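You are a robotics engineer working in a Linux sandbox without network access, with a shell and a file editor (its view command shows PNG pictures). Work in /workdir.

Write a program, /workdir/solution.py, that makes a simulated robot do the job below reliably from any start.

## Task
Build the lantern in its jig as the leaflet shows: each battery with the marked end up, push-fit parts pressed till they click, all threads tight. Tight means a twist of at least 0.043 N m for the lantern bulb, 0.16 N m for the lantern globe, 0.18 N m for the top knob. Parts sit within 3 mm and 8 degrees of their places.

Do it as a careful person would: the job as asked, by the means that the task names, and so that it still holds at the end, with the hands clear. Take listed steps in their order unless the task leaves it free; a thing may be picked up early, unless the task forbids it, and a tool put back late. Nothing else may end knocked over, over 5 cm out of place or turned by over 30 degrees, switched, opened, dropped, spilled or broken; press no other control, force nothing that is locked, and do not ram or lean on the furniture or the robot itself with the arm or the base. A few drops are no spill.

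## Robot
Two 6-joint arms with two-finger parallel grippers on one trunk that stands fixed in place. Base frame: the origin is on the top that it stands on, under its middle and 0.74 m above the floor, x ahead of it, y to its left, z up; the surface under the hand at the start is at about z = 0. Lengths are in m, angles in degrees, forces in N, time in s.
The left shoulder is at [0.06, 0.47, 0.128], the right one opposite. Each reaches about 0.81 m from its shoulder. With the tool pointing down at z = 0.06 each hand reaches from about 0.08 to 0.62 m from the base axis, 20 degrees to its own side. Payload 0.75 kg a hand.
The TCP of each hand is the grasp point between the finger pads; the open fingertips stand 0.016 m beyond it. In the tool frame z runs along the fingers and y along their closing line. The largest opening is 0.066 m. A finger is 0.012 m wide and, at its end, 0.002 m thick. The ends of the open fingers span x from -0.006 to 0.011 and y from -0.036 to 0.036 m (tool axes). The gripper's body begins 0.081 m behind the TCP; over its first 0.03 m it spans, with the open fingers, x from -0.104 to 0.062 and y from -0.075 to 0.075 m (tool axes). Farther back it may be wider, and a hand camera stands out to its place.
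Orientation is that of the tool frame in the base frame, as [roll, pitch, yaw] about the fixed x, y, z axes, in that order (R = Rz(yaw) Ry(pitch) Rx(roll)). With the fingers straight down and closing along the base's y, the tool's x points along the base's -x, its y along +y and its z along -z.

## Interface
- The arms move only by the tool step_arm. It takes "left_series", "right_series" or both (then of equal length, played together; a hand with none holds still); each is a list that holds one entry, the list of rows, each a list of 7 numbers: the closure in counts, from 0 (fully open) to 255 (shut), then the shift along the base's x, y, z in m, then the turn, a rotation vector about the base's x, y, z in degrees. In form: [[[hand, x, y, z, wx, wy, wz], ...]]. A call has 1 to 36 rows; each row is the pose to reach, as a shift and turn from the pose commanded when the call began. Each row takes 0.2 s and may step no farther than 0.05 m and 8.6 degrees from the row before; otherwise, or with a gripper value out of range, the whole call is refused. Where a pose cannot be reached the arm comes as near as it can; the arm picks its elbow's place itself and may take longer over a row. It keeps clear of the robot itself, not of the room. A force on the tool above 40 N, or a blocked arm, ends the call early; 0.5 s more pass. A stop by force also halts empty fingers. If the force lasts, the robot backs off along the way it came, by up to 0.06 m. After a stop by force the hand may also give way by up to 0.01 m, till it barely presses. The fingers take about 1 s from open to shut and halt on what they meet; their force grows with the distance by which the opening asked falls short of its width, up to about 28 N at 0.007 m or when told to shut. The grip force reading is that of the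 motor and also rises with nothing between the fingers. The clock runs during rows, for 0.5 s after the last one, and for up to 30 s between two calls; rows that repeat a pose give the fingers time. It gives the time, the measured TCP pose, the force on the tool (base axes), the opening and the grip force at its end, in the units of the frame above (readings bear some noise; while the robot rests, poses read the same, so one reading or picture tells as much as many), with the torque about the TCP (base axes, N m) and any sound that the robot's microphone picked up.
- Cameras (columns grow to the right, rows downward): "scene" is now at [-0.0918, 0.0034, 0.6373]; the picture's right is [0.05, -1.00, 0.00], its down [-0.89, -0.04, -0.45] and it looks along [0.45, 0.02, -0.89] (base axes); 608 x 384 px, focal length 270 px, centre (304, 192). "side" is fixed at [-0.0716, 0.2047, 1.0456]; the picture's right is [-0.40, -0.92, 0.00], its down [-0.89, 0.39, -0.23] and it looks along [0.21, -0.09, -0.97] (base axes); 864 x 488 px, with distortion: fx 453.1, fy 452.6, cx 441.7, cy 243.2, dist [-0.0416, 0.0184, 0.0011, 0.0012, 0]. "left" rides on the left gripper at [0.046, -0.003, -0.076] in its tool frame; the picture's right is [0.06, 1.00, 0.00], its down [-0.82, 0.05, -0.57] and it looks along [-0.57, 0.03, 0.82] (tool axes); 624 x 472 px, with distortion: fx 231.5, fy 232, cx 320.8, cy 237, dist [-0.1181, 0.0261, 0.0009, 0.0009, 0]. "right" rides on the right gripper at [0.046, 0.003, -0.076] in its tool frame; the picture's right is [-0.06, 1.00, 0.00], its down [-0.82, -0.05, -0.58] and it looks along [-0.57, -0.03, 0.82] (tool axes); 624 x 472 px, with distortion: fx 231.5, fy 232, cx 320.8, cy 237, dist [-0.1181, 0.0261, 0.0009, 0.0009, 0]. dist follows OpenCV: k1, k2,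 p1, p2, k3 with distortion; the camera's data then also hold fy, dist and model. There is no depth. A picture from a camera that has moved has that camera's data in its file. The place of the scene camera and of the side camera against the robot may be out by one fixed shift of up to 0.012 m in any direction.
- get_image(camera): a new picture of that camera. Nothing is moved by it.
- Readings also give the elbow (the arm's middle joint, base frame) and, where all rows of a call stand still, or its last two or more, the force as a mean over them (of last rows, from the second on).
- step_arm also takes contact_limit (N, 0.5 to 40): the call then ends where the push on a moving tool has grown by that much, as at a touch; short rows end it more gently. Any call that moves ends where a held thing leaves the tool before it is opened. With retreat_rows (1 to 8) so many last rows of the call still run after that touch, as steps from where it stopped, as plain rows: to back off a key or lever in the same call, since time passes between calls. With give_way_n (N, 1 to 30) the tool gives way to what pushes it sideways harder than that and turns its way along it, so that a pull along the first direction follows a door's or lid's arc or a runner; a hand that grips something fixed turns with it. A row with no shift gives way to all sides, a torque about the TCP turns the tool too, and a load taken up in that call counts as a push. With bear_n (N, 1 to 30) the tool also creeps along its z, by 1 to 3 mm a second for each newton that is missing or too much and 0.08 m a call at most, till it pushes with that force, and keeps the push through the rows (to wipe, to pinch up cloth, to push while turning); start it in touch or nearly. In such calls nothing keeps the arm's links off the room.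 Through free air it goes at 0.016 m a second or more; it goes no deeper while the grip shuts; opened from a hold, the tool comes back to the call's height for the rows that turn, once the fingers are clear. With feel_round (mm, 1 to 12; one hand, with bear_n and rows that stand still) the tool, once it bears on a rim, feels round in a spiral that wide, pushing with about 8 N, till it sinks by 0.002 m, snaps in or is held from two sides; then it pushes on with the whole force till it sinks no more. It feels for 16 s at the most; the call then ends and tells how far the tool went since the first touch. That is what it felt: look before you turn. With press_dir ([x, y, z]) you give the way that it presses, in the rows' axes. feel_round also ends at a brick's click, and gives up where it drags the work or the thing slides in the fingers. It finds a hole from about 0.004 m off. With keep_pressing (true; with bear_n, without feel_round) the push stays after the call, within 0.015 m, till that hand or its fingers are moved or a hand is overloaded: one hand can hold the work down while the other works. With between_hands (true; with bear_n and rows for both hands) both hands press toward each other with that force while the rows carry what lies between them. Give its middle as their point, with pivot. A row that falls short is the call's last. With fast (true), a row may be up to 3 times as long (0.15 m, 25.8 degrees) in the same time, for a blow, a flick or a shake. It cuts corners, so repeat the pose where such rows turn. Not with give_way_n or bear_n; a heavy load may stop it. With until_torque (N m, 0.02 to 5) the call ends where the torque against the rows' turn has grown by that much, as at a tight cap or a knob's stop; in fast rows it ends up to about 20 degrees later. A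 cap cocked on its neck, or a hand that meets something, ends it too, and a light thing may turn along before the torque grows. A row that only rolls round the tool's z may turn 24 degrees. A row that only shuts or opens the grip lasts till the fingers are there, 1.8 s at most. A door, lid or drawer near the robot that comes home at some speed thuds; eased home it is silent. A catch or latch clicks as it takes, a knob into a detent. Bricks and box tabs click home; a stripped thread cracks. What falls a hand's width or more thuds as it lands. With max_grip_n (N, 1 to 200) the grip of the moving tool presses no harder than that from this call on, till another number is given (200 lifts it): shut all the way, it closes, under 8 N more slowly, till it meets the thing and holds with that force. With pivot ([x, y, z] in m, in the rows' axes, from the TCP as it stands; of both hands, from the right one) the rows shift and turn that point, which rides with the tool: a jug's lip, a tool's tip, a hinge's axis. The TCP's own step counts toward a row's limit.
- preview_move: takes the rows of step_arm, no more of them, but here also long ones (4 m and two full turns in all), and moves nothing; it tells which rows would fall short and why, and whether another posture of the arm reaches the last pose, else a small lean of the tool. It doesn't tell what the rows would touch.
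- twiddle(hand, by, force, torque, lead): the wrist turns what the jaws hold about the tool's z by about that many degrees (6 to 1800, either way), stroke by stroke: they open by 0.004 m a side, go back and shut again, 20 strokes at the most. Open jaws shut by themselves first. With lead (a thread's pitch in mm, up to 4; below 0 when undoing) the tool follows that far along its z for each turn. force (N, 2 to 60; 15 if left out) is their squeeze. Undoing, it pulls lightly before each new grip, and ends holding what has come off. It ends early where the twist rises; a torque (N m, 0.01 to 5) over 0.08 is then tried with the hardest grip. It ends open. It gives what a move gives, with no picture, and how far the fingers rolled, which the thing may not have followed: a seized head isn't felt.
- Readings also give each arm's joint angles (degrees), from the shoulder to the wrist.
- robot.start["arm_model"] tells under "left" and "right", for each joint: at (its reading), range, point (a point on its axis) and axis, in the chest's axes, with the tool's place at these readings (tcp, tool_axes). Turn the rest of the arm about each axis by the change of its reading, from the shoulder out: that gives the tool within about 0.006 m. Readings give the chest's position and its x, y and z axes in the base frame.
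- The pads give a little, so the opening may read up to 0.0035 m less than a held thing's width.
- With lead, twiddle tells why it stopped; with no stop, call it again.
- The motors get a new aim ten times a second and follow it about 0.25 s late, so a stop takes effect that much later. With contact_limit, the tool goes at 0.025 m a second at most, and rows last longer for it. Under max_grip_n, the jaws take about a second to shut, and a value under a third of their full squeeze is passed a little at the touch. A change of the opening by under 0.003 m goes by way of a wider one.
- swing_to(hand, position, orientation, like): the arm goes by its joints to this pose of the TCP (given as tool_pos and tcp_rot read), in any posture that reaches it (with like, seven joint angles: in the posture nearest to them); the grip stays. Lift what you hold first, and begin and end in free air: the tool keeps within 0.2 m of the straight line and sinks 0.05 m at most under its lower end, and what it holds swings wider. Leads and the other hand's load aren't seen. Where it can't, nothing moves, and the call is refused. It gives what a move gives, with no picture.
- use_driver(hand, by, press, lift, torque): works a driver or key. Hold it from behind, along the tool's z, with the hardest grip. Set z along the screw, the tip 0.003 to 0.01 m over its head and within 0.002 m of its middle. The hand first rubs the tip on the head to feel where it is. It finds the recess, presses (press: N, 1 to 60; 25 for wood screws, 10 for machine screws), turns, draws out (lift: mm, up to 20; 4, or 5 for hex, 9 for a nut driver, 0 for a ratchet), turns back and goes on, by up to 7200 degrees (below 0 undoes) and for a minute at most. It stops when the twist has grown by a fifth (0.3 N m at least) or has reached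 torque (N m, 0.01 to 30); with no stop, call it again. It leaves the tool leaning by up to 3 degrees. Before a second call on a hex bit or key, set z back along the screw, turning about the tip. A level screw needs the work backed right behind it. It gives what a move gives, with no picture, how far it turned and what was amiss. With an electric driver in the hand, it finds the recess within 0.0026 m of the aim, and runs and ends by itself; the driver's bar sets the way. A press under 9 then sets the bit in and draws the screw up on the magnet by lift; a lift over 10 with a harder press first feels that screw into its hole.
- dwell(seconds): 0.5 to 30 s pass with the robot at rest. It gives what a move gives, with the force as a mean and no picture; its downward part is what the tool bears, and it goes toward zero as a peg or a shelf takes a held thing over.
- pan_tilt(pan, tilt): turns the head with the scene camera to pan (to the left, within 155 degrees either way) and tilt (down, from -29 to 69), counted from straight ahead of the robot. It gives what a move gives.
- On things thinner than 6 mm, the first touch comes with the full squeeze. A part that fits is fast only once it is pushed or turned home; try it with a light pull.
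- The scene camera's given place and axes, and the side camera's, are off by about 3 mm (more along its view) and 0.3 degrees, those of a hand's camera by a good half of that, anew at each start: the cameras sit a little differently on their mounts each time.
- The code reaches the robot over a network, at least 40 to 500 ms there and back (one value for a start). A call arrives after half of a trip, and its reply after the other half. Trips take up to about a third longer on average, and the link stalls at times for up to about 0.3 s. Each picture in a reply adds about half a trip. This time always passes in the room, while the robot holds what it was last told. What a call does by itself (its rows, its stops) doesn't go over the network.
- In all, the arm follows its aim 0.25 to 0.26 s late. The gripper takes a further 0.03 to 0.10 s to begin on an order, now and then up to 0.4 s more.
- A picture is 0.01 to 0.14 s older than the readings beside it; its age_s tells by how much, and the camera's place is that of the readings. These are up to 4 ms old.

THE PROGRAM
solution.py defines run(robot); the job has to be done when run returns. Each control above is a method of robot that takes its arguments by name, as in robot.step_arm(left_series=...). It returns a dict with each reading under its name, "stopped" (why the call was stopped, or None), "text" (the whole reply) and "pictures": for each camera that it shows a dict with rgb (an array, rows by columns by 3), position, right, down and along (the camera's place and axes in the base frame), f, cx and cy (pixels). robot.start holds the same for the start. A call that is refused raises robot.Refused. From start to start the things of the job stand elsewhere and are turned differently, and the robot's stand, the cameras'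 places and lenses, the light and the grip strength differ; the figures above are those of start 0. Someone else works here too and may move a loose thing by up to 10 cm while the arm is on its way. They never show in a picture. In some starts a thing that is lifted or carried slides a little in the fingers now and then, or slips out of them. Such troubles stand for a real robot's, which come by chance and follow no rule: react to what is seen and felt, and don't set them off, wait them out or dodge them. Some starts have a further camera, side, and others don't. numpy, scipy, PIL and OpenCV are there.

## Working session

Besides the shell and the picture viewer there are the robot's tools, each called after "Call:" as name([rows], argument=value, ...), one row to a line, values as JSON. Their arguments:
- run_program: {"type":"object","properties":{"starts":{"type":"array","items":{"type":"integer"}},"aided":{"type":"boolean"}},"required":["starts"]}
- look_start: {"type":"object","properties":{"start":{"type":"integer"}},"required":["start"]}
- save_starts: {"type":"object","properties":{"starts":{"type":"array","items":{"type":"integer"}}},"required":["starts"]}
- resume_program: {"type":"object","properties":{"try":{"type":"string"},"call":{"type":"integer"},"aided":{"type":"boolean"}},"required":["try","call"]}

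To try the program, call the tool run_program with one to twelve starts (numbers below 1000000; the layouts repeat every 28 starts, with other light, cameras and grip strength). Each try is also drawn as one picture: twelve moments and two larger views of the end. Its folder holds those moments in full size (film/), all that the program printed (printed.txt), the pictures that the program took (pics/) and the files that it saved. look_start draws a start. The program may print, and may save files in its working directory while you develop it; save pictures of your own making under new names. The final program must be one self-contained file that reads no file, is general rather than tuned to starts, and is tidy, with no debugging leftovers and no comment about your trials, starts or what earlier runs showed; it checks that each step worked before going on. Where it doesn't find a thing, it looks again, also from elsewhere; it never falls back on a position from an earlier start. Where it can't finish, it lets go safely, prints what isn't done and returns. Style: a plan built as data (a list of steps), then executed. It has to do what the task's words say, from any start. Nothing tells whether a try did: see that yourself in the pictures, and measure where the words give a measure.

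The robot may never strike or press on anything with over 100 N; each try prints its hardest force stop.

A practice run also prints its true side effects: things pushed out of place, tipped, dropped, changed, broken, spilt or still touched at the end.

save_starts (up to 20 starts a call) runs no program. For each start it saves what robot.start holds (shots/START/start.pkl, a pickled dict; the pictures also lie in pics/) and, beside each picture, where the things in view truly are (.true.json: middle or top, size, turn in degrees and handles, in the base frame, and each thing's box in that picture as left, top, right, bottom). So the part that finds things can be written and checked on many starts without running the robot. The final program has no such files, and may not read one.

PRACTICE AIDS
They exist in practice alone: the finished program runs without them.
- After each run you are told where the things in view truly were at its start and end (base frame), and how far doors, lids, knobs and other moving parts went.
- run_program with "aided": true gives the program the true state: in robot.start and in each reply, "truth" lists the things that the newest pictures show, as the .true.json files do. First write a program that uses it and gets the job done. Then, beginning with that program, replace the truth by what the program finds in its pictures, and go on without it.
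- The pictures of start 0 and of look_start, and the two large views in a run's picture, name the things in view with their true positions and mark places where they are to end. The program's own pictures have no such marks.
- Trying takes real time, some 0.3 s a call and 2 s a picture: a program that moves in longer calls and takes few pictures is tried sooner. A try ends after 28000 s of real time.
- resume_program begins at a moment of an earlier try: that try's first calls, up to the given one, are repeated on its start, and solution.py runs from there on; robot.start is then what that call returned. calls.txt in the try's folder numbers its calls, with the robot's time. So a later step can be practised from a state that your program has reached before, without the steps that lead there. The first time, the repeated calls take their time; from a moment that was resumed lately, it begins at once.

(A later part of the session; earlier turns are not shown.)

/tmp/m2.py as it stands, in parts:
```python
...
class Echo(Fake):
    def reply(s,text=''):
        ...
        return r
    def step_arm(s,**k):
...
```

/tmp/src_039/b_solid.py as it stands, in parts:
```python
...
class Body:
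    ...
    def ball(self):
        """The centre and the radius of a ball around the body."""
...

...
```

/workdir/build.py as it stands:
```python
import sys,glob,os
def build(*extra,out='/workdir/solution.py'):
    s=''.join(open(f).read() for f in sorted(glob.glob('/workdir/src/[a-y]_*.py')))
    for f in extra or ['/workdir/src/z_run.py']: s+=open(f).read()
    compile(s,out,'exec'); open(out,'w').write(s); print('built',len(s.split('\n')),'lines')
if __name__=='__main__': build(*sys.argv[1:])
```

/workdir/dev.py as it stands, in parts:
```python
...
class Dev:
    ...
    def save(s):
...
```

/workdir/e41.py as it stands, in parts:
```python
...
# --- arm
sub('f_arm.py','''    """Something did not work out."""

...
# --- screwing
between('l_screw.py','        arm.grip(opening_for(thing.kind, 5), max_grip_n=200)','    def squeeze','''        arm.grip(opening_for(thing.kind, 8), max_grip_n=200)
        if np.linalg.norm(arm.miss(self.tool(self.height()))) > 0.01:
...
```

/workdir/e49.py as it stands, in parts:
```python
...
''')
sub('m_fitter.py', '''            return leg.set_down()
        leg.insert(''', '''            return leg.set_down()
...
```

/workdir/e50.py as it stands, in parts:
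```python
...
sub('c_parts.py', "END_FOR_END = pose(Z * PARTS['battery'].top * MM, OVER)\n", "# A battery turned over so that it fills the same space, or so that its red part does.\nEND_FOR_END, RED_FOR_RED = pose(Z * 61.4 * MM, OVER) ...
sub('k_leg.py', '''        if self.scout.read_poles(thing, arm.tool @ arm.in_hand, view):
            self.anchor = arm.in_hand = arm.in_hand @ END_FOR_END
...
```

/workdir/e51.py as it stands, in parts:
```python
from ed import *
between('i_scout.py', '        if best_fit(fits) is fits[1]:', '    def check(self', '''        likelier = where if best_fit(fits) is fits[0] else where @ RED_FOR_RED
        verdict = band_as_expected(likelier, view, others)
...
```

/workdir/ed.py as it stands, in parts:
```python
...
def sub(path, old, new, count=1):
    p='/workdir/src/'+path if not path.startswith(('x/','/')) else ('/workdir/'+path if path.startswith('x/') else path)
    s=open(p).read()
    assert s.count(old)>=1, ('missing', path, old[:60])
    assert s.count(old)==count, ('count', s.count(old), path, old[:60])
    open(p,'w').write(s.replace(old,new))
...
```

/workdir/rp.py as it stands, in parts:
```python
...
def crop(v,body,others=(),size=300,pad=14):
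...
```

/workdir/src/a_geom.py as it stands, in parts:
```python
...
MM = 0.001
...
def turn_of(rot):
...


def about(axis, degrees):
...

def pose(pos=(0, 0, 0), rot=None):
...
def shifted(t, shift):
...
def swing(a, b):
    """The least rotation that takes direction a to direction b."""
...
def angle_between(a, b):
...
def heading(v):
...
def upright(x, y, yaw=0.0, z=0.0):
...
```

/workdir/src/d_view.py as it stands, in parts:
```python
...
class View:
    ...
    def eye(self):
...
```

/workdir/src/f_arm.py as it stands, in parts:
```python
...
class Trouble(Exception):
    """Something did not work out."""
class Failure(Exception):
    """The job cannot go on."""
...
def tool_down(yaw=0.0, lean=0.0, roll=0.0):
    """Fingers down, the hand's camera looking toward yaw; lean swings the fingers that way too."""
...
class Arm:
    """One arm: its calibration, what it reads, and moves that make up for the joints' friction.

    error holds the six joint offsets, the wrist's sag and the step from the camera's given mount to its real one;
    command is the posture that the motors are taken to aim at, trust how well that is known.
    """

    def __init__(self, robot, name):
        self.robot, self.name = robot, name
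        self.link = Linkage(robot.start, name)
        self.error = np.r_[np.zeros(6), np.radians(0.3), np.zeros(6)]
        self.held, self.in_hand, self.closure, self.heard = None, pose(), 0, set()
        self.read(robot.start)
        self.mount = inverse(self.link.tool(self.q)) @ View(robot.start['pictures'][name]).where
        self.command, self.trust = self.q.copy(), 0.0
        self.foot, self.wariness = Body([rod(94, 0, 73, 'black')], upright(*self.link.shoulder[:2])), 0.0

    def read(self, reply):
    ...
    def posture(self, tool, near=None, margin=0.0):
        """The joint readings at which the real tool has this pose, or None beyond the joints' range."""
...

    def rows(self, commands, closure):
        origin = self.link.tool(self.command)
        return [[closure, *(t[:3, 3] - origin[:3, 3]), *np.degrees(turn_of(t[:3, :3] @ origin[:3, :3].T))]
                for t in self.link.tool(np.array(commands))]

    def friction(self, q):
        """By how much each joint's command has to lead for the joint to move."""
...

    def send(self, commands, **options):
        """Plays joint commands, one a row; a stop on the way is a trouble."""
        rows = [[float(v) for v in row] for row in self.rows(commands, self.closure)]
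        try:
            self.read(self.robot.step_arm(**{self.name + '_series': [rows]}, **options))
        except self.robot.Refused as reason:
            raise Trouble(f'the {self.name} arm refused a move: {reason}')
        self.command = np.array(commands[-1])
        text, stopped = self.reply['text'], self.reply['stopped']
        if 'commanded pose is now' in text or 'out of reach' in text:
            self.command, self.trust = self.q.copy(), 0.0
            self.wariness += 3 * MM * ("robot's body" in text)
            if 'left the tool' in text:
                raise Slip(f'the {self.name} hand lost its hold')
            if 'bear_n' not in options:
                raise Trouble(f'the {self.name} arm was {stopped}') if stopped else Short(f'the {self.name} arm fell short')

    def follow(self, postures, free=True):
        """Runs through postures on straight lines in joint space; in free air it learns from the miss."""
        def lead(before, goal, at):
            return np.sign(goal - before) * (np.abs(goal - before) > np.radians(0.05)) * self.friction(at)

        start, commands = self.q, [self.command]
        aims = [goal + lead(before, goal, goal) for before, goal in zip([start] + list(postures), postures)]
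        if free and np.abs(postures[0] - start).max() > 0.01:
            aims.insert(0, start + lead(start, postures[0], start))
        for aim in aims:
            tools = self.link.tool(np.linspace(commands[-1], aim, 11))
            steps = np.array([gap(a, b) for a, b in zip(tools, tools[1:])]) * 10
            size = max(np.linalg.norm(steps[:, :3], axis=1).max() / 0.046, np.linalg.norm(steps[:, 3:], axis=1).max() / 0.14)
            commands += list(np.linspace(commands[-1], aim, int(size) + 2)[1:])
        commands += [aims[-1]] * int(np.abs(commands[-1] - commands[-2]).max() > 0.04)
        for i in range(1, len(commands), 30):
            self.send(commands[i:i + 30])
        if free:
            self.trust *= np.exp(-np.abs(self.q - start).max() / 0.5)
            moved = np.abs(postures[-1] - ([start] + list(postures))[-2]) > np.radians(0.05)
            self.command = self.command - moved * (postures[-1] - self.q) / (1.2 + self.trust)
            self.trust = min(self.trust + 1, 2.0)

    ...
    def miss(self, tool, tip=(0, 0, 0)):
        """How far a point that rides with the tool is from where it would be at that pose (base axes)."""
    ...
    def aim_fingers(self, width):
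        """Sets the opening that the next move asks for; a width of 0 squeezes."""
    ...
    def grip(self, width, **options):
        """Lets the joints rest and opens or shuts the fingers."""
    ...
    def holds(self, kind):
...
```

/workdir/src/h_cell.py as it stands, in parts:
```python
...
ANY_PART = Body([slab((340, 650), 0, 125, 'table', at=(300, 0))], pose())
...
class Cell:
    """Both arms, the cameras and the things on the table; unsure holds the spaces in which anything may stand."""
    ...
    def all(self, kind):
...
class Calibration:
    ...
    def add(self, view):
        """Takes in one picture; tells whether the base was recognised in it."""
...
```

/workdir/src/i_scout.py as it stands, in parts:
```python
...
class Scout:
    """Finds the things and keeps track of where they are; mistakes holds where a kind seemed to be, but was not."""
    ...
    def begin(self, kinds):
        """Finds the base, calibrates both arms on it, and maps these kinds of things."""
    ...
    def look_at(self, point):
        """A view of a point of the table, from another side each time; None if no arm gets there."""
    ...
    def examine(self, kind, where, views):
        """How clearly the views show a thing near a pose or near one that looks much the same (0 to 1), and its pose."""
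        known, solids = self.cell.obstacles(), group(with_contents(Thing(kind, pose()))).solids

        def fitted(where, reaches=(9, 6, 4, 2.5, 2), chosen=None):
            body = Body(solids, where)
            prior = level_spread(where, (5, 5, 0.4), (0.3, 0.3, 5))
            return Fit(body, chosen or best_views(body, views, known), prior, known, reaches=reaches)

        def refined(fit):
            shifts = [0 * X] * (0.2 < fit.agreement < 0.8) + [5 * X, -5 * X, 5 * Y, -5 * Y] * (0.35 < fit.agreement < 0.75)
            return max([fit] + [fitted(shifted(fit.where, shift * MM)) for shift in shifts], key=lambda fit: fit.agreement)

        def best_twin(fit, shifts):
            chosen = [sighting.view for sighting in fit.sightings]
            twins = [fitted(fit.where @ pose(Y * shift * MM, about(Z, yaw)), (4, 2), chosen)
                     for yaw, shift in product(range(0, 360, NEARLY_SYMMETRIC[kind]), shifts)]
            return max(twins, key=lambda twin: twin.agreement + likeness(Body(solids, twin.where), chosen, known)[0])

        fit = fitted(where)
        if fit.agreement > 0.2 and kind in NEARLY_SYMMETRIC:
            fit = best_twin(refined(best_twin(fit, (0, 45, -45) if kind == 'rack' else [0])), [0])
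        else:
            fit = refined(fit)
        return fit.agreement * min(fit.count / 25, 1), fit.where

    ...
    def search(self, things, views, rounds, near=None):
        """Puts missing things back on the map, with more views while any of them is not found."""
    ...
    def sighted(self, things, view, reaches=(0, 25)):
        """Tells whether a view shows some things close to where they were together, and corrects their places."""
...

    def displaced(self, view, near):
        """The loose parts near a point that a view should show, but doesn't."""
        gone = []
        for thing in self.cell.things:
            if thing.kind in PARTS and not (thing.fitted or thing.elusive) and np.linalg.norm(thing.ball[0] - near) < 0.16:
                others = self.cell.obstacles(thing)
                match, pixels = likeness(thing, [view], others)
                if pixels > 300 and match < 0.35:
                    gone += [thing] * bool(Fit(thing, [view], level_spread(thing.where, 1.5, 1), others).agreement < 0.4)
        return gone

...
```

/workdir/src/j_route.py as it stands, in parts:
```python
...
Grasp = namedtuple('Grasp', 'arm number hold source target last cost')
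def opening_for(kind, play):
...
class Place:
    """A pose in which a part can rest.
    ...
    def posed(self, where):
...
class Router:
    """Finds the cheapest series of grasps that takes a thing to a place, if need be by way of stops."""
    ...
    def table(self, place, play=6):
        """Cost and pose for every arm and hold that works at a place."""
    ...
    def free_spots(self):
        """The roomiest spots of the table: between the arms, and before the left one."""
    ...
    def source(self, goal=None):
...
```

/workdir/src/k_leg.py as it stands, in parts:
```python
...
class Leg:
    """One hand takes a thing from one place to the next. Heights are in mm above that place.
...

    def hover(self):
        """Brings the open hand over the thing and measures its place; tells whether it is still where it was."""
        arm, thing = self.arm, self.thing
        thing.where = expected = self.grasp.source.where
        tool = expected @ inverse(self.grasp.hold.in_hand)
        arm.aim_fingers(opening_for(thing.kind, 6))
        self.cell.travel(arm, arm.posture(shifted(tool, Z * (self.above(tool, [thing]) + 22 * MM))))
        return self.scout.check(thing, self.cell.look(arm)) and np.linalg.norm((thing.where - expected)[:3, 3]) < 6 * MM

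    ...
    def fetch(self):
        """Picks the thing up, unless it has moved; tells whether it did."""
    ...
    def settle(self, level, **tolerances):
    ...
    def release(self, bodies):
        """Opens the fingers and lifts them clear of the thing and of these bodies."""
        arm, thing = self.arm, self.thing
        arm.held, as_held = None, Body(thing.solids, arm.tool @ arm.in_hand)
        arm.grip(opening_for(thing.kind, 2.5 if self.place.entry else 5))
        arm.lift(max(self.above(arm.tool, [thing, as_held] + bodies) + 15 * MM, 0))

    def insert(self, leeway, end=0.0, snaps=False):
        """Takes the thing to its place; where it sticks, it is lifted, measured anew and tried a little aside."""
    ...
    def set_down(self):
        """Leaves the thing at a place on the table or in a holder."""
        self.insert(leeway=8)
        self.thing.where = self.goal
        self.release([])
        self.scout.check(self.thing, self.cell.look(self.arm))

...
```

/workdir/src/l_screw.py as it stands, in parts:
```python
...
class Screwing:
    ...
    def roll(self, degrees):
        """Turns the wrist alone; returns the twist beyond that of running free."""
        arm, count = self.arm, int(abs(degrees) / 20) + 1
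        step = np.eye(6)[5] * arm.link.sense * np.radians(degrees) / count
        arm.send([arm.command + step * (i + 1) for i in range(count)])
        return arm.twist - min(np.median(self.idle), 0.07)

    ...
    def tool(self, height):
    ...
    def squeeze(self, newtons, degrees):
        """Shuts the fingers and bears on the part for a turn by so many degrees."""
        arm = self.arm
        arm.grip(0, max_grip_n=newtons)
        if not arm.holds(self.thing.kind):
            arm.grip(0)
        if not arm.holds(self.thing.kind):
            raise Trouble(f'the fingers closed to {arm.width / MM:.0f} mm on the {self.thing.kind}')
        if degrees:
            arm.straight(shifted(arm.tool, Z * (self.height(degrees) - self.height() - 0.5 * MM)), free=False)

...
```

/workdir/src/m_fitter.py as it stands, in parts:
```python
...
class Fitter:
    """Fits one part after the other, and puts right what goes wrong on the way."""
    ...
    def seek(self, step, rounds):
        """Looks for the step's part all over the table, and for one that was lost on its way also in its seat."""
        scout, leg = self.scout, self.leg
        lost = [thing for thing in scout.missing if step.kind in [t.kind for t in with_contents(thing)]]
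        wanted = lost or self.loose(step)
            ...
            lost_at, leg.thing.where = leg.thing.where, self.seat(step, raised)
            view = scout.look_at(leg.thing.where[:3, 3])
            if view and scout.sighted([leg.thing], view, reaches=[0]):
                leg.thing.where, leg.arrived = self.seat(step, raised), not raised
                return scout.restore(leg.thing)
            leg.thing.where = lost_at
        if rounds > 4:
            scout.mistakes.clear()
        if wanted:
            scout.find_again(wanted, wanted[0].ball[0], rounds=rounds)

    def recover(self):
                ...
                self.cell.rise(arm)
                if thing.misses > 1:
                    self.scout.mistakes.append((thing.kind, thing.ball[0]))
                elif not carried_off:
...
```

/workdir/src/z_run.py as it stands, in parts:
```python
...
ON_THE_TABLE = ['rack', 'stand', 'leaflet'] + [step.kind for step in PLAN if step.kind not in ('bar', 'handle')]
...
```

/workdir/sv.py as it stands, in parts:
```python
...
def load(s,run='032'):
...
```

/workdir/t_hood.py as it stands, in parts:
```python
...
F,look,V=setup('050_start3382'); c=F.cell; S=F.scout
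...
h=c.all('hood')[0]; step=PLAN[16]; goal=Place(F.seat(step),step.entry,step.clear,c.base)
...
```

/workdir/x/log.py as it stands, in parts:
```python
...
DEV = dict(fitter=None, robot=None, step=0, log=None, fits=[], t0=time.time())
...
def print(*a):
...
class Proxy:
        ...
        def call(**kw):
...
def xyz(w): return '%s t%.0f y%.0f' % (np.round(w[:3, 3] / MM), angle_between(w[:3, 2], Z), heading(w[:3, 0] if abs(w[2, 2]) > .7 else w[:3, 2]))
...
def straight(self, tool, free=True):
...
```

```bash
cd /workdir && for s in 3362 3376 3381 3368; do python3 - $s <<'E'
import sys
L=[l.split() for l in open(f'/workdir/runs/050_start{sys.argv[1]}/calls.txt')]
t=[float(l[1]) for l in L]; im=[i for i,l in enumerate(L) if l[3]=='get_image']+[len(L)-1]
i,j=max(zip(im,im[1:]),key=lambda p:p[1]-p[0])
print(sys.argv[1],t[i],' '.join(('\n [%d %.0fs]'%(k+2,t[k+1]) if t[k+1]-t[k]>3.5 else '')+'%.1f'%(t[k+1]-t[k]) for k in range(i,min(j,i+125))))
E
done; grep -h " best " runs/04[7-9]_*/log.txt | python3 -c "
import sys,re,collections
D=collections.defaultdict(set)
for l in sys.stdin:
    m=re.search(r'best (\w+) \[\s*(\S+)\s+(\S+)\s+(\S+)\s*\] t(\d+)',l)
    if m: D[m[1],round(int(m[5])/90)*90].add(round(float(m[4])))
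for k,v in sorted(D.items()): print(k,sorted(v),end='; ')"; python3 - <<'E'
from PIL import Image
S=Image.new('RGB',(1500,500))
for i,f in enumerate(['08_966s','09_1129s','10_1318s']):
    im=Image.open(f'/workdir/runs/050_start3362/film/{f}.png').convert('RGB'); w,h=im.size
    S.paste(im.crop((int(w*.42),0,int(w*.42)+int(h*.55),int(h*.55))).resize((500,500),Image.LANCZOS),(500*i,0))
S.save('/workdir/v/a.png')
E
```

```text
3362 1046.1 1.3 1.0 0.8 0.8 0.8 0.8 1.0 2.2 1.3 
 [776 1061s]5.3 1.2 0.8 0.8 0.8 0.8 1.2 2.4 1.2 1.2 1.2 1.1 1.0 1.1 1.5 0.8 1.8 1.9 1.8 0.8 
 [796 1089s]4.0 1.0 1.0 1.2 1.0 0.8 0.9 1.3 1.2 1.3 
 [806 1104s]5.3 1.2 1.0 1.0 0.8 0.8 0.8 1.2 2.6 1.2 1.2 1.2 1.0 1.0 1.0 1.3 0.8 1.8 0.8 0.8 1.3 1.3 0.8 2.5 1.2 0.8 1.0 1.2 2.4 1.2 1.2 1.3 1.2 1.0 1.0 1.1 0.8 1.8 0.8 0.8 1.3 1.3 0.8 2.4 1.2 1.1 1.0 0.8 1.0 0.8 1.2 2.4 1.3 1.2 1.2 1.0 1.0 1.0 1.3 0.8 1.8 0.8 0.8 1.3 1.3 0.8 2.6 1.2 1.2 2.4 1.2 1.3 1.2 1.0 1.0 1.0 1.0 0.9 0.8 1.3 1.3 
 [887 1206s]5.2 1.2 1.2 0.8 0.8
3376 1103.0 1.5 1.0 0.8 0.9 0.9 2.5 0.9 1.3 1.3 1.3 
 [745 1120s]4.1 1.3 1.1 1.1 1.0 0.8 0.9 1.9 1.9 1.9 1.3 
 [756 1137s]4.2 1.2 0.9 0.9 0.9 1.9 1.8 2.0 1.4 
 [765 1152s]4.1 1.1 1.4 0.9 2.0 2.0 1.9 1.5 
 [773 1167s]4.2 1.1 1.7 0.9 1.9 1.9 1.8 1.4 
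 [781 1182s]4.1 1.1 0.9 0.9 0.8 1.9 1.9 1.9 1.4 
 [790 1197s]4.1 1.2 0.8 0.9 1.0 1.0 0.9 0.9 1.9 1.9 0.8 0.9 0.9 0.9 0.9 0.9 0.9 
 [807 1218s]4.1 1.0 1.4 1.0 0.9 1.4 0.9 0.8 0.9 0.9 0.9 0.8 1.3 
 [820 1234s]4.5 
 [821 1239s]5.2 0.2
3381 1190.5 1.6 0.9 1.0 0.9 1.0 2.5 1.5 
 [772 1205s]5.3 1.4 1.1 1.0 0.9 1.3 2.6 1.3 1.4 1.3 1.4 1.1 1.2 0.9 0.9 1.0 1.9 2.0 1.9 1.0 1.1 
 [793 1236s]4.1 1.0 0.9 1.0 0.9 1.5 0.9 2.0 1.9 1.9 1.0 
 [804 1253s]4.2 1.2 0.9 1.1 0.9 1.9 2.1 2.1 1.5 
 [813 1269s]4.1 1.2 1.0 0.9 1.0 1.5 1.0 1.9 2.0 1.9 1.0 
 [824 1287s]4.2 1.2 1.6 1.0 1.9 1.9 2.0 1.5 
 [832 1302s]4.1 1.2 0.9 1.1 1.0 0.9 1.0 2.0 1.9 1.1 0.9 1.0 0.9 1.0 1.0 1.4 
 [848 1323s]4.2 1.1 1.0 0.9 1.0 0.9 1.0 0.9 0.9 1.0 1.4 1.5 1.3 
 [861 1341s]4.4 
 [862 1346s]5.8 0.2
3368 1307.6 1.7 1.0 1.1 1.1 1.0 1.1 2.7 1.5 
 [802 1324s]5.5 1.5 1.3 1.3 1.0 1.1 1.3 1.4 2.7 1.5 1.5 1.4 1.5 1.4 1.2 1.6 1.1 2.1 2.1 2.1 1.6 1.4 1.3 
 [825 1362s]4.3 1.2 1.3 1.7 1.0 2.1 2.1 2.1 1.1 1.3 
 [835 1380s]4.3 1.0 1.1 1.0 1.1 1.3 1.1 1.5 1.1 2.0 2.1 2.1 1.6 
 [848 1401s]4.2 1.3 1.1 1.9 1.0 2.1 2.1 2.1 1.6 1.2 
 [858 1420s]4.4 1.4 1.1 1.1 1.0 1.1 1.1 1.6 1.0 2.1 2.0 2.1 1.6 1.3 
 [872 1443s]4.3 1.1 1.0 1.1 1.8 1.2 2.1 2.1 1.0 1.1 1.3 1.0 1.1 1.0 1.6 
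 [887 1466s]4.4 1.3 1.3 1.0 1.1 1.1 1.5 1.1 1.0 1.0 1.1 1.1 1.0 1.1 1.0 1.1 1.5 1.5 
 [905 1489s]3.6 
 [906 1495s]5.9 0.3
('battery', 0) [-1, 0]; ('bulb', 0) [0]; ('button', 0) [0]; ('cone', 0) [-1, 0, 1]; ('cover', 0) [-2, -1, 0]; ('disc', 0) [0]; ('gasket', 0) [0]; ('globe', 0) [0]; ('hood', 0) [-3, -2, -1, 0, 1]; ('knob', 0) [0]; ('leaflet', 0) [0]; ('rack', 0) [0, 1, 2]; ('stand', 0) [0, 1]; ('tube', 0) [0]; ('washer', 0) [0]; 
```

View /workdir/v/a.png

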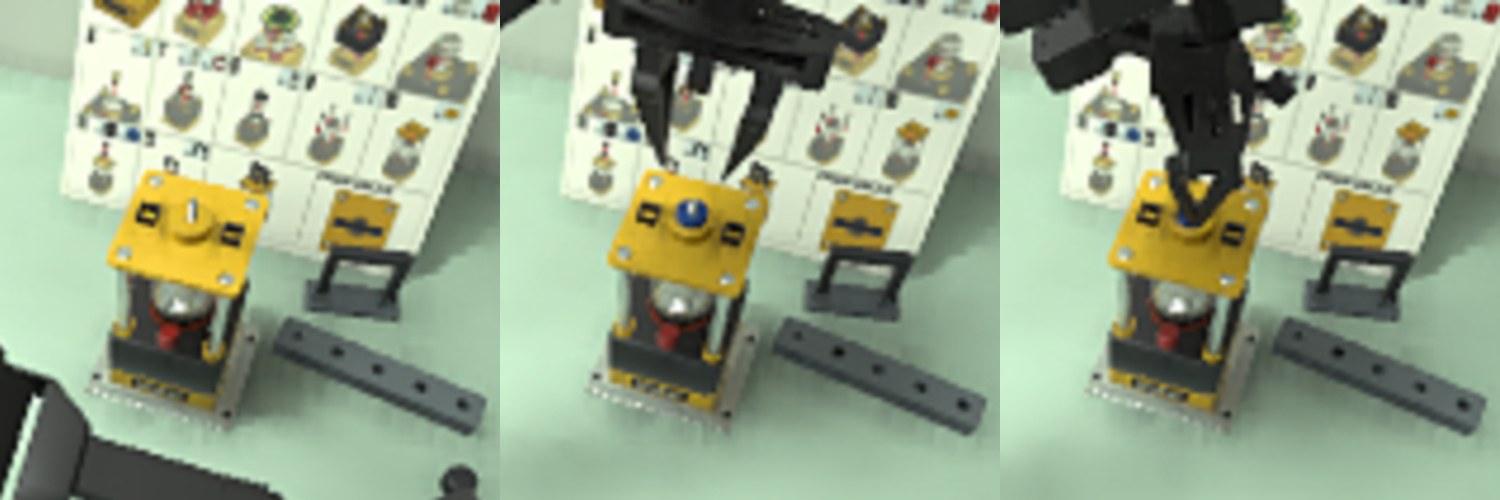

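```bash
cd /workdir && grep -h "commanded" runs/04[5-9]_*/log.txt | sed 's/^ *[0-9]* *>> //' | sed 's/[0-9.-]\+/N/g' | sort | uniq -c | sort -rn | head -6 | cut -c1-330; python3 - <<'E'
import pickle,glob
for f in sorted(glob.glob('shots/*/start.pkl'))[:12]:
    s=pickle.load(open(f,'rb')); print(s['left_tcp_rot'],s['right_tcp_rot'],end=' | ')
E
cat > x/roll.py <<'E'

def run(robot):
    np.set_printoptions(precision=2, suppress=True, linewidth=200)
    cell = Cell(robot); arm = cell.left; cell.unsure = [ANY_PART]
    rot0 = arm.link.tool(arm.q)[:3, :3]
    T = dict(rot=swing(rot0[:, 2], -Z) @ rot0)
    send = Arm.send
    def tracked(self, commands, **o):
        T['rot'] = self.link.tool(commands[-1])[:3, :3] @ self.link.tool(self.command)[:3, :3].T @ T['rot']
        try: send(self, commands, **o)
        finally:
            if 'commanded' in self.reply['text']: print('REBASE', self.reply['text'][-300:]); T['rot'] = self.link.tool(self.q)[:3, :3]
    Arm.send = tracked
    def roll(degrees, true):
        count = int(abs(degrees) / 20) + 1; q0 = arm.q.copy(); t0 = arm.tool
        axis = T['rot'][:, 2] if true else arm.link.tool(arm.command)[:3, 2]
        rows = [[float(arm.closure), 0., 0., 0., *map(float, np.degrees(turn_of(about(axis, degrees * (i + 1) / count))))] for i in range(count)]
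        arm.read(robot.step_arm(left_series=[rows])); T['rot'] = about(axis, degrees) @ T['rot']
        arm.command = arm.command + np.eye(6)[5] * arm.link.sense * np.radians(degrees)
        print(' roll', degrees, 'true' if true else 'belief', 'off %.2f' % angle_between(T['rot'][:, 2], arm.link.tool(arm.command)[:3, 2]), 'dq', np.degrees(arm.q - q0), 'dTCP', (arm.tool - t0)[:3, 3] / MM)
    at = np.array([0.345, 0.115, 0.243]); goal = pose(at, tool_down(heading(at - arm.link.shoulder)))
    rng = np.random.default_rng(1)
    for rep in range(4):
        for i in range(6 * rep):
            arm.follow([arm.posture(pose(at + rng.uniform(-1, 1, 3) * (0.04, 0.04, 0.0) + (-0.05, 0.08, 0), tool_down(-45 + rng.uniform(-40, 40), rng.uniform(0, 20))))])
            arm.settle(shifted(arm.tool, Z * 0.002), tries=3)
        for true in (0, 1):
            arm.follow([arm.posture(shifted(goal, Z * 0.02))]); arm.settle(shifted(goal, Z * 0.005)); arm.straight(goal, free=False)
            roll(165, true); arm.grip(0.04); print('   after open', arm.miss(goal) / MM)
            roll(-165, true); roll(-160, true); arm.grip(0.05)
            arm.follow([arm.posture(shifted(goal, Z * 0.03))])
E
python3 build.py x/roll.py
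```

```text
      9 stopped in row N (left hand): the held thing left the tool; the commanded pose is now the measured one
      1 stopped in row N (right hand): the arm was blocked; the commanded pose is now the measured one
      1 stopped in row N (left hand): the force on the tool passed its limit at N N (the readings are from after the stop); the commanded pose is now the measured one
      1 heard: thud | stopped in row N (left hand): the held thing left the tool; the commanded pose is now the measured one
      1  N PRINT gasket: the left arm was stopped in row N (left hand): the force on the tool passed its limit at N N (the readings are from after the stop); the commanded pose is now the measured one
      1  N PRINT battery: the right arm was stopped in row N (right hand): the arm was blocked; the commanded pose is now the measured one
[179.6, -0.5, 179.9] [-179.3, -0.5, -179.8] | [179.7, -0.4, -180.0] [-179.8, -0.6, -179.9] | [179.5, -0.4, -180.0] [-180.0, -0.7, -179.8] | [179.8, -0.2, 179.9] [-179.9, -0.6, -180.0] | [179.7, -0.5, 180.0] [-179.3, -0.3, 180.0] | [179.7, -0.4, 179.9] [-179.3, -0.3, -179.9] | [179.7, -0.5, -180.0] [-179.4, -0.5, -179.9] | [179.7, -0.7, 179.9] [-179.8, -0.1, -179.9] | [179.8, -0.4, 180.0] [179.9, -0.5, -179.7] | [179.7, -0.4, 180.0] [-179.3, -0.3, -179.9] | [179.6, -0.4, 180.0] [-179.9, -0.5, -179.8] | [179.8, -0.3, 179.9] [-179.9, -0.6, -179.8] | built 2483 lines
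```

Call:
run_program(starts=[3362,3381])

```text
start 3362: the program ran to its end; ended at 288 s after 192 calls; force stops 0; side effects: none; picture: runs/052_start3362/film.png
truly, at the start (base frame, m): large battery middle [0.253, -0.043, 0.031], turned -126.0 degrees; large battery middle [0.244, 0.324, 0.031], turned 152.0 degrees; large battery middle [0.471, 0.042, 0.031], turned -5.0 degrees; large battery middle [0.497, 0.392, 0.031], turned 76.0 degrees; contact disc middle [0.225, 0.452, 0.008], turned 5.0 degrees; reflector cone middle [0.483, -0.185, 0.014], turned -145.0 degrees; diffuser tube middle [0.307, -0.127, 0.024], turned -1.0 degrees; globe gasket middle [0.185, 0.217, 0.004], turned 59.0 degrees; lantern hood middle [0.368, 0.437, 0.009], turned -76.0 degrees; sealing washer middle [0.19, -0.254, 0.004], turned 66.0 degrees; battery cover middle [0.358, 0.266, 0.045], turned -83.0 degrees; switch button middle [0.224, 0.044, 0.008], turned -9.0 degrees; lantern bulb middle [0.17, 0.149, 0.019], turned 68.0 degrees; lantern globe middle [0.093, -0.041, 0.062], turned 177.0 degrees; guard bar middle [0.398, -0.047, 0.058], turned -100.0 degrees; guard bar middle [0.39, -0.091, 0.058], turned -100.0 degrees
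truly, at the end (base frame, m): large battery middle [0.253, -0.043, 0.031], turned -126.0 degrees; large battery middle [0.244, 0.324, 0.031], turned 152.0 degrees; large battery middle [0.471, 0.042, 0.031], turned -5.0 degrees; large battery middle [0.497, 0.392, 0.031], turned 76.0 degrees; contact disc middle [0.225, 0.452, 0.008], turned 5.0 degrees; reflector cone middle [0.483, -0.185, 0.014], turned -145.0 degrees; diffuser tube middle [0.307, -0.127, 0.024], turned -1.0 degrees; globe gasket middle [0.185, 0.217, 0.004], turned 59.0 degrees; lantern hood middle [0.368, 0.437, 0.009], turned -76.0 degrees; sealing washer middle [0.19, -0.254, 0.004], turned 66.0 degrees; battery cover middle [0.358, 0.266, 0.045], turned -83.0 degrees; switch button middle [0.224, 0.044, 0.008], turned -9.0 degrees; lantern bulb middle [0.17, 0.149, 0.019], turned 68.0 degrees; lantern globe middle [0.093, -0.041, 0.062], turned 177.0 degrees; guard bar middle [0.398, -0.047, 0.058], turned -100.0 degrees; guard bar middle [0.39, -0.091, 0.058], turned -100.0 degrees
 off 1.44 dq [ -0.27  -0.74   3.52   0.35  -4.15 164.54] dTCP [  3.69  -3.18 -12.2 ]
 roll -160 belief off 1.44 dq [  0.9    0.93  -3.8   -1.41   4.24 159.84] dTCP [-4.4   1.67 12.1 ]
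 roll 165 true off 1.49 dq [  -0.09   -0.09    0.03   -0.34    0.27 -164.15] dTCP [0.7  2.09 0.6 ]
   after open [-0.6  -3.29 -0.1 ]
 roll -165 true off 1.49 dq [ -0.01   0.06  -0.05   0.3   -0.19 164.25] dTCP [-0.2  -1.29 -0.2 ]
 roll -160 true off 1.49 dq [  0.01  -0.1    0.43  -0.45  -0.05 160.13] dTCP [ 0.4   1.79 -1.4 ]
 roll 165 belief off 1.33 dq [  -0.22    1.06   -3.9     0.54    4.45 -164.39] dTCP [-2.47  2.98 11.6 ]
   after open [  2.25  -3.75 -17.9 ]
 roll -165 belief off 1.33 dq [  0.    -1.36   4.55  -0.05  -4.79 164.98] dTCP [  2.38  -2.78 -12.4 ]
 roll -160 belief off 1.33 dq [  0.33   0.99  -4.03  -0.75   4.5  159.37] dTCP [-2.99  3.47 12.7 ]
 roll 165 true off 1.39 dq [   0.09    0.12   -0.32   -0.51    0.72 -164.31] dTCP [-0.1   1.79  0.7 ]
   after open [ 1.   -3.38 -1.3 ]
 roll -165 true off 1.39 dq [ -0.02  -0.04   0.12   0.04  -0.27 164.59] dTCP [ 0.4 -0.4 -0.3]
 roll -160 true off 1.39 dq [ -0.     0.    -0.39  -0.11   0.38 160.07] dTCP [0.1 0.5 2. ]
 roll 165 belief off 1.58 dq [  -0.38    1.28   -4.57    0.39    5.35 -164.69] dTCP [-1.77  4.97 13.3 ]
   after open [  1.94  -5.55 -19.89]
 roll -165 belief off 1.58 dq [ -0.06  -0.99   3.92  -0.48  -4.56 164.28] dTCP [  4.88  -2.78 -12.2 ]
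 roll -160 belief off 1.58 dq [  0.66   1.26  -4.35  -0.89   4.68 160.33] dTCP [-4.39  1.77 12.1 ]
 roll 165 true off 1.56 dq [   0.25   -0.19    0.27   -0.59   -0.02 -164.06] dTCP [-0.61  0.79  0.1 ]
   after open [-0.29 -2.19 -3.  ]
 roll -165 true off 1.56 dq [ -0.02  -0.01   0.19   0.2   -0.33 164.52] dTCP [ 0.  -0.8 -0.9]
 roll -160 true off 1.56 dq [  0.08  -0.02   0.1   -0.45   0.15 160.09] dTCP [ 0.2   1.19 -0.3 ]
 roll 165 belief off 1.36 dq [  -0.27    0.78   -3.37    0.77    4.28 -164.09] dTCP [-3.57  3.68 11.2 ]
   after open [  4.84  -4.76 -16.99]
 roll -165 belief off 1.36 dq [ -0.15  -0.92   3.72  -0.29  -4.18 164.64] dTCP [  4.28  -1.98 -11.8 ]
 roll -160 belief off 1.36 dq [  0.67   0.77  -3.45  -0.75   4.1  160.02] dTCP [-5.19  2.07 11.6 ]
 roll 165 true off 1.45 dq [  -0.39   -0.19    0.13   -0.07   -0.08 -164.7 ] dTCP [2.3 2.4 0.9]
   after open [-0.8  -3.39 -3.6 ]
 roll -165 true off 1.45 dq [ -0.14  -0.03  -0.25   0.14   0.08 164.48] dTCP [0.7 0.2 1.5]
 roll -160 true off 1.45 dq [  0.11   0.07  -0.24  -0.48   0.15 160.02] dTCP [0.69 0.3  0.7 ]

start 3381: the program ran to its end; ended at 309 s after 189 calls; force stops 0; side effects: none; picture: runs/052_start3381/film.png
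truly, at the start (base frame, m): large battery middle [0.303, 0.24, 0.031], turned -43.0 degrees; large battery middle [0.186, 0.365, 0.031], turned 14.0 degrees; large battery middle [0.466, 0.092, 0.031], turned -76.0 degrees; large battery middle [0.339, 0.331, 0.031], turned -59.0 degrees; contact disc middle [0.347, 0.485, 0.008], turned 120.0 degrees; reflector cone middle [0.459, 0.017, 0.014], turned -87.0 degrees; diffuser tube middle [0.586, -0.238, 0.024], turned -142.0 degrees; globe gasket middle [0.1, -0.185, 0.004], turned 2.0 degrees; lantern hood middle [0.508, 0.443, 0.009], turned 38.0 degrees; sealing washer middle [0.236, 0.017, 0.004], turned -162.0 degrees; battery cover middle [0.44, 0.28, 0.045], turned -90.0 degrees; switch button middle [0.331, -0.241, 0.008], turned -90.0 degrees; lantern bulb middle [0.213, -0.132, 0.019], turned -42.0 degrees; lantern globe middle [0.064, 0.1, 0.062], turned -41.0 degrees; guard bar middle [0.385, -0.03, 0.058], turned -84.0 degrees; guard bar middle [0.389, -0.074, 0.058], turned -84.0 degrees
truly, at the end (base frame, m): large battery middle [0.303, 0.24, 0.031], turned -43.0 degrees; large battery middle [0.186, 0.365, 0.031], turned 14.0 degrees; large battery middle [0.466, 0.092, 0.031], turned -76.0 degrees; large battery middle [0.339, 0.331, 0.031], turned -59.0 degrees; contact disc middle [0.347, 0.485, 0.008], turned 120.0 degrees; reflector cone middle [0.459, 0.017, 0.014], turned -87.0 degrees; diffuser tube middle [0.586, -0.238, 0.024], turned -142.0 degrees; globe gasket middle [0.1, -0.185, 0.004], turned 2.0 degrees; lantern hood middle [0.508, 0.443, 0.009], turned 38.0 degrees; sealing washer middle [0.236, 0.017, 0.004], turned -162.0 degrees; battery cover middle [0.44, 0.28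, 0.045], turned -90.0 degrees; switch button middle [0.331, -0.241, 0.008], turned -90.0 degrees; lantern bulb middle [0.213, -0.132, 0.019], turned -42.0 degrees; lantern globe middle [0.064, 0.1, 0.062], turned -41.0 degrees; guard bar middle [0.385, -0.03, 0.058], turned -84.0 degrees; guard bar middle [0.389, -0.074, 0.058], turned -84.0 degrees
 -1.56   5.12  -0.31  -5.43 164.69] dTCP [  4.08  -2.68 -13.6 ]
 roll -160 belief off 1.47 dq [  0.62   1.53  -5.22  -0.82   5.55 160.05] dTCP [-4.79  2.46 14.3 ]
 roll 165 true off 1.31 dq [  -0.09    0.02   -0.85    0.14    0.98 -164.27] dTCP [-0.6  1.1  4.2]
   after open [ 0.8  -3.09 -7.4 ]
 roll -165 true off 1.31 dq [  0.03  -0.01   0.33  -0.06  -0.56 164.32] dTCP [ 0.7 -0.9 -1.6]
 roll -160 true off 1.31 dq [  0.09  -0.05  -0.08  -0.39   0.55 159.91] dTCP [-0.7   1.79  0.8 ]
 roll 165 belief off 1.45 dq [  -0.38    0.71   -3.66    0.49    4.48 -164.66] dTCP [-2.28  4.98 13.2 ]
   after open [  5.84  -6.75 -19.99]
 roll -165 belief off 1.45 dq [ -0.08  -1.24   4.62  -0.27  -5.21 164.62] dTCP [  4.38  -3.08 -13.9 ]
 roll -160 belief off 1.45 dq [  0.62   1.18  -4.63  -0.86   5.22 160.03] dTCP [-4.89  2.87 14.4 ]
 roll 165 true off 1.18 dq [  -0.05   -0.12    0.17    0.23    0.18 -164.61] dTCP [-1.09  0.8   0.1 ]
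   after open [ 2.79 -2.09 -1.2 ]
 roll -165 true off 1.18 dq [ -0.07   0.08  -0.26   0.19  -0.26 164.27] dTCP [ 1.   -1.39  0.7 ]
 roll -160 true off 1.18 dq [  0.09  -0.03  -0.76  -0.17   1.03 160.06] dTCP [-1.2   1.29  4.1 ]
 roll 165 belief off 1.43 dq [  -0.4     1.14   -4.32    0.62    4.89 -164.44] dTCP [-1.87  3.98 13.2 ]
   after open [  4.34  -4.05 -20.09]
 roll -165 belief off 1.43 dq [ -0.13  -1.12   4.46  -0.13  -4.78 164.51] dTCP [  3.88  -2.58 -13.9 ]
 roll -160 belief off 1.43 dq [  0.58   1.07  -4.29  -0.86   4.82 160.09] dTCP [-4.49  2.87 13.4 ]
 roll 165 true off 1.43 dq [  -0.14   -0.17    0.13    0.28    0.28 -164.39] dTCP [-0.89  1.4   0.7 ]
   after open [ 1.89 -2.79 -1.9 ]
 roll -165 true off 1.43 dq [ -0.11  -0.11   0.74   0.04  -0.99 164.59] dTCP [ 1.4  -0.59 -3.  ]
 roll -160 true off 1.43 dq [  0.02   0.05  -0.65  -0.13   1.11 160.2 ] dTCP [-1.1   1.79  3.  ]
 roll 165 belief off 1.36 dq [  -0.24    1.13   -4.3     0.6     5.05 -164.09] dTCP [-3.07  3.68 13.2 ]
   after open [  5.65  -5.75 -19.59]
 roll -165 belief off 1.36 dq [ -0.16  -1.03   4.19  -0.1   -4.6  164.49] dTCP [  3.98  -2.48 -13.3 ]
 roll -160 belief off 1.36 dq [  0.64   0.94  -4.02  -0.77   4.59 160.28] dTCP [-4.99  2.37 13.1 ]
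 roll 165 true off 1.41 dq [  -0.03   -0.19   -0.02    0.17    0.32 -164.89] dTCP [-1.2  0.9  1.6]
   after open [ 2.49 -2.4  -4.4 ]
 roll -165 true off 1.41 dq [ -0.05  -0.11   0.4   -0.12  -0.79 164.62] dTCP [ 1.59 -0.69 -1.2 ]
 roll -160 true off 1.41 dq [  0.04   0.07  -0.57   0.01   0.93 159.84] dTCP [-1.3   1.09  2.4 ]
```

```bash
cd /workdir && cat ed.py | head -20; python3 - <<'E'
from ed import *
E
cat > /tmp/e.py <<'E'
def sub(f,a,b):
    f='/workdir/src/'+f; s=open(f).read(); assert s.count(a)==1,(f,a,s.count(a)); open(f,'w').write(s.replace(a,b))
sub('f_arm.py','''    command is the posture that the motors are taken to aim at, trust how well that is known.
''','''    command is the posture that the arm is taken to be drawn to, trust how well that is known;
    aimed is the tool's orientation as the robot has it commanded: straight down at first, then turned by every call.
''')
sub('f_arm.py','''        self.command, self.trust = self.q.copy(), 0.0
        self.foot,''','''        self.rebase()
        self.aimed = swing(self.aimed[:, 2], -Z) @ self.aimed
        self.foot,''')
sub('f_arm.py','''    def rows(self, commands, closure):
        origin = self.link.tool(self.command)
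        return [[closure, *(t[:3, 3] - origin[:3, 3]), *np.degrees(turn_of(t[:3, :3] @ origin[:3, :3].T))]
                for t in self.link.tool(np.array(commands))]
''','''    def rebase(self):
        """Takes the measured pose for the commanded one."""
        self.command, self.trust, self.aimed = self.q.copy(), 0.0, self.link.tool(self.q)[:3, :3]
''')
sub('f_arm.py','''    def send(self, commands, **options):
        """Plays joint commands, one a row; a stop on the way is a trouble."""
        rows = [[float(v) for v in row] for row in self.rows(commands, self.closure)]
        try:''','''    def play(self, moves, command, **options):
        """Plays shifts and turns, one a row, that lead to a joint command; a stop on the way is a trouble."""
        rows = [[self.closure, *map(float, shift), *map(float, np.degrees(turn_of(rot)))] for shift, rot in moves]
        try:''')
sub('f_arm.py','''        self.command = np.array(commands[-1])
''','''        self.command, self.aimed = np.array(command), moves[-1][1] @ self.aimed
''')
sub('f_arm.py','''            self.command, self.trust = self.q.copy(), 0.0
            self.wariness''','''            self.rebase()
            self.wariness''')
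sub('f_arm.py','''    def follow(self, postures, free=True):''','''    def send(self, commands, **options):
        """Plays joint commands, one a row."""
        origin, tools = self.link.tool(self.command), self.link.tool(np.array(commands))
        self.play([((tool - origin)[:3, 3], tool[:3, :3] @ origin[:3, :3].T) for tool in tools], commands[-1], **options)

    def roll(self, degrees):
        """Turns the tool about its commanded axis, for about any other the arm would stir within its friction."""
        angles = np.linspace(0, degrees, int(abs(degrees) / 20) + 2)[1:]
        command = self.command + np.eye(6)[5] * self.link.sense * np.radians(degrees)
        self.play([(0 * Z, about(self.aimed[:, 2], angle)) for angle in angles], command)

    def follow(self, postures, free=True):''')
sub('l_screw.py','''        arm, count = self.arm, int(abs(degrees) / 20) + 1
        step = np.eye(6)[5] * arm.link.sense * np.radians(degrees) / count
        arm.send([arm.command + step * (i + 1) for i in range(count)])
        return arm.twist - min(np.median(self.idle), 0.07)''','''        self.arm.roll(degrees)
        return self.arm.twist - min(np.median(self.idle), 0.07)''')
sub('l_screw.py','''        if not arm.holds(self.thing.kind):
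            raise Trouble(f'the fingers closed''','''        self.thing.misses = (self.thing.misses + 1) * (not arm.holds(self.thing.kind))
        if self.thing.misses:
            raise Trouble(f'the fingers closed''')
sub('m_fitter.py','''                if thing.misses > 1:
''','''                if thing.misses > 1 and leg.arrived and self.scout.sees(thing):
                    return
                if thing.misses > 1:
                    leg.arrived = False
''')
sub('m_fitter.py','''            view = scout.look_at(leg.thing.where[:3, 3])
            if view and scout.sighted([leg.thing], view, reaches=[0]):
''','''            if scout.sees(leg.thing):
''')
sub('m_fitter.py','''        if rounds > 4:
            scout.mistakes.clear()
''','''        if rounds > 4:
            scout.mistakes.clear()
            for thing in wanted:
                thing.where = upright(*thing.ball[0][:2])
''')
sub('i_scout.py','''    def displaced(self, view, near):''','''    def sees(self, thing):
        """Tells whether a new view shows a thing right where it is taken to be."""
        view = self.look_at(thing.where[:3, 3])
        return bool(view) and self.sighted([thing], view, reaches=[0])

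    def displaced(self, view, near):''')
sub('i_scout.py','''        return fit.agreement * min(fit.count / 25, 1), fit.where''','''        rests = abs(fit.where[2, 3] - where[2, 3]) < 5 * MM
        return fit.agreement * min(fit.count / 25, 1) * rests, fit.where''')
sub('k_leg.py','''    def hover(self):''','''    def wobbly(self, place):
        """Whether the thing stands at a place on so narrow a foot that a brush of a finger would tip it."""
        return self.thing.kind == 'handle' and not place.host

    def hover(self):''')
sub('k_leg.py','''        arm.aim_fingers(opening_for(thing.kind, 6))''','''        arm.aim_fingers(opening_for(thing.kind, 13 if self.wobbly(self.grasp.source) else 6))''')
sub('k_leg.py','''        arm.grip(opening_for(thing.kind, 2.5 if self.place.entry else 5))
''','''        for play in (3, 20) if self.wobbly(self.place) else [2.5 if self.place.entry else 5]:
            arm.grip(opening_for(thing.kind, play))
''')
sub('k_leg.py','''        self.insert(leeway=8)
''','''        self.insert(leeway=8, end=-2 * self.wobbly(self.place))
''')
E
python3 /tmp/e.py && grep -n "\.rows(\|def swing" -A3 src/*.py x/log.py | head -20
cat > x/hdl.py <<'E'

def run(robot):
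    DEV['robot'] = robot = Proxy(robot)
    DEV['fitter'] = F = Fitter(Scout(Cell(robot))); cell = F.cell
    F.scout.begin(ON_THE_TABLE); h = cell.all('handle')[0]
    for i in range(12):
        if i == 7: Leg.wobbly = lambda s, p: False
        R = Router(cell, h); src = R.source(); T = R.table(src); best = None
        spots = R.free_spots()
        for spot in spots[:3]:
            stop = Place(upright(*spot, 0)); U = R.table(stop)
            for key in T:
                if key in U:
                    c = T[key][0] + U[key][0] + 3 * (key[0] is not cell.right) + 2 * (R.holds[key[1]].lean != 30)
                    if not best or c < best[0]: best = c, key, stop.posed(U[key][1])
        if not best: print('no way'); break
        c, key, stop = best
        leg = F.leg = Leg(F.scout, h, Grasp(*key, R.holds[key[1]], src.posed(T[key][1]), stop, False, c))
        F.scout.find_again = lambda *a, **k: (_ for _ in ()).throw(Failure('fell'))
        try:
            if leg.fetch():
                leg.set_down(); print(i, key[0].name, leg.grasp.hold.lean, 'stands', xyz(h.where))
        except (Trouble, Failure) as t:
            print(i, t); break
E
python3 build.py src/z_run.py x/log.py x/hdl.py; (python3 t_hood.py 2>&1 | grep -v " cal " | tail -n +19| cut -c1-120 | grep -v "  ex" > /tmp/hood.txt &)
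```

```text
import sys
def sub(path, old, new, count=1):
    p='/workdir/src/'+path if not path.startswith(('x/','/')) else ('/workdir/'+path if path.startswith('x/') else path)
    s=open(p).read()
    assert s.count(old)>=1, ('missing', path, old[:60])
    assert s.count(old)==count, ('count', s.count(old), path, old[:60])
    open(p,'w').write(s.replace(old,new))
def between(path, start, end, new):
    p='/workdir/src/'+path if not path.startswith('x/') else '/workdir/'+path
    s=open(p).read(); assert s.count(start)==1,(path,start,s.count(start))
    a=s.index(start); b=s.index(end,a) if end else len(s)
    open(p,'w').write(s[:a]+new+s[b:])
src/a_geom.py:70:def swing(a, b):
src/a_geom.py-71-    """The least rotation that takes direction a to direction b."""
src/a_geom.py-72-    axis = np.cross(a, b)
src/a_geom.py-73-    return turn(unit(axis) * np.arctan2(np.linalg.norm(axis), a @ b))
built 2665 lines
```

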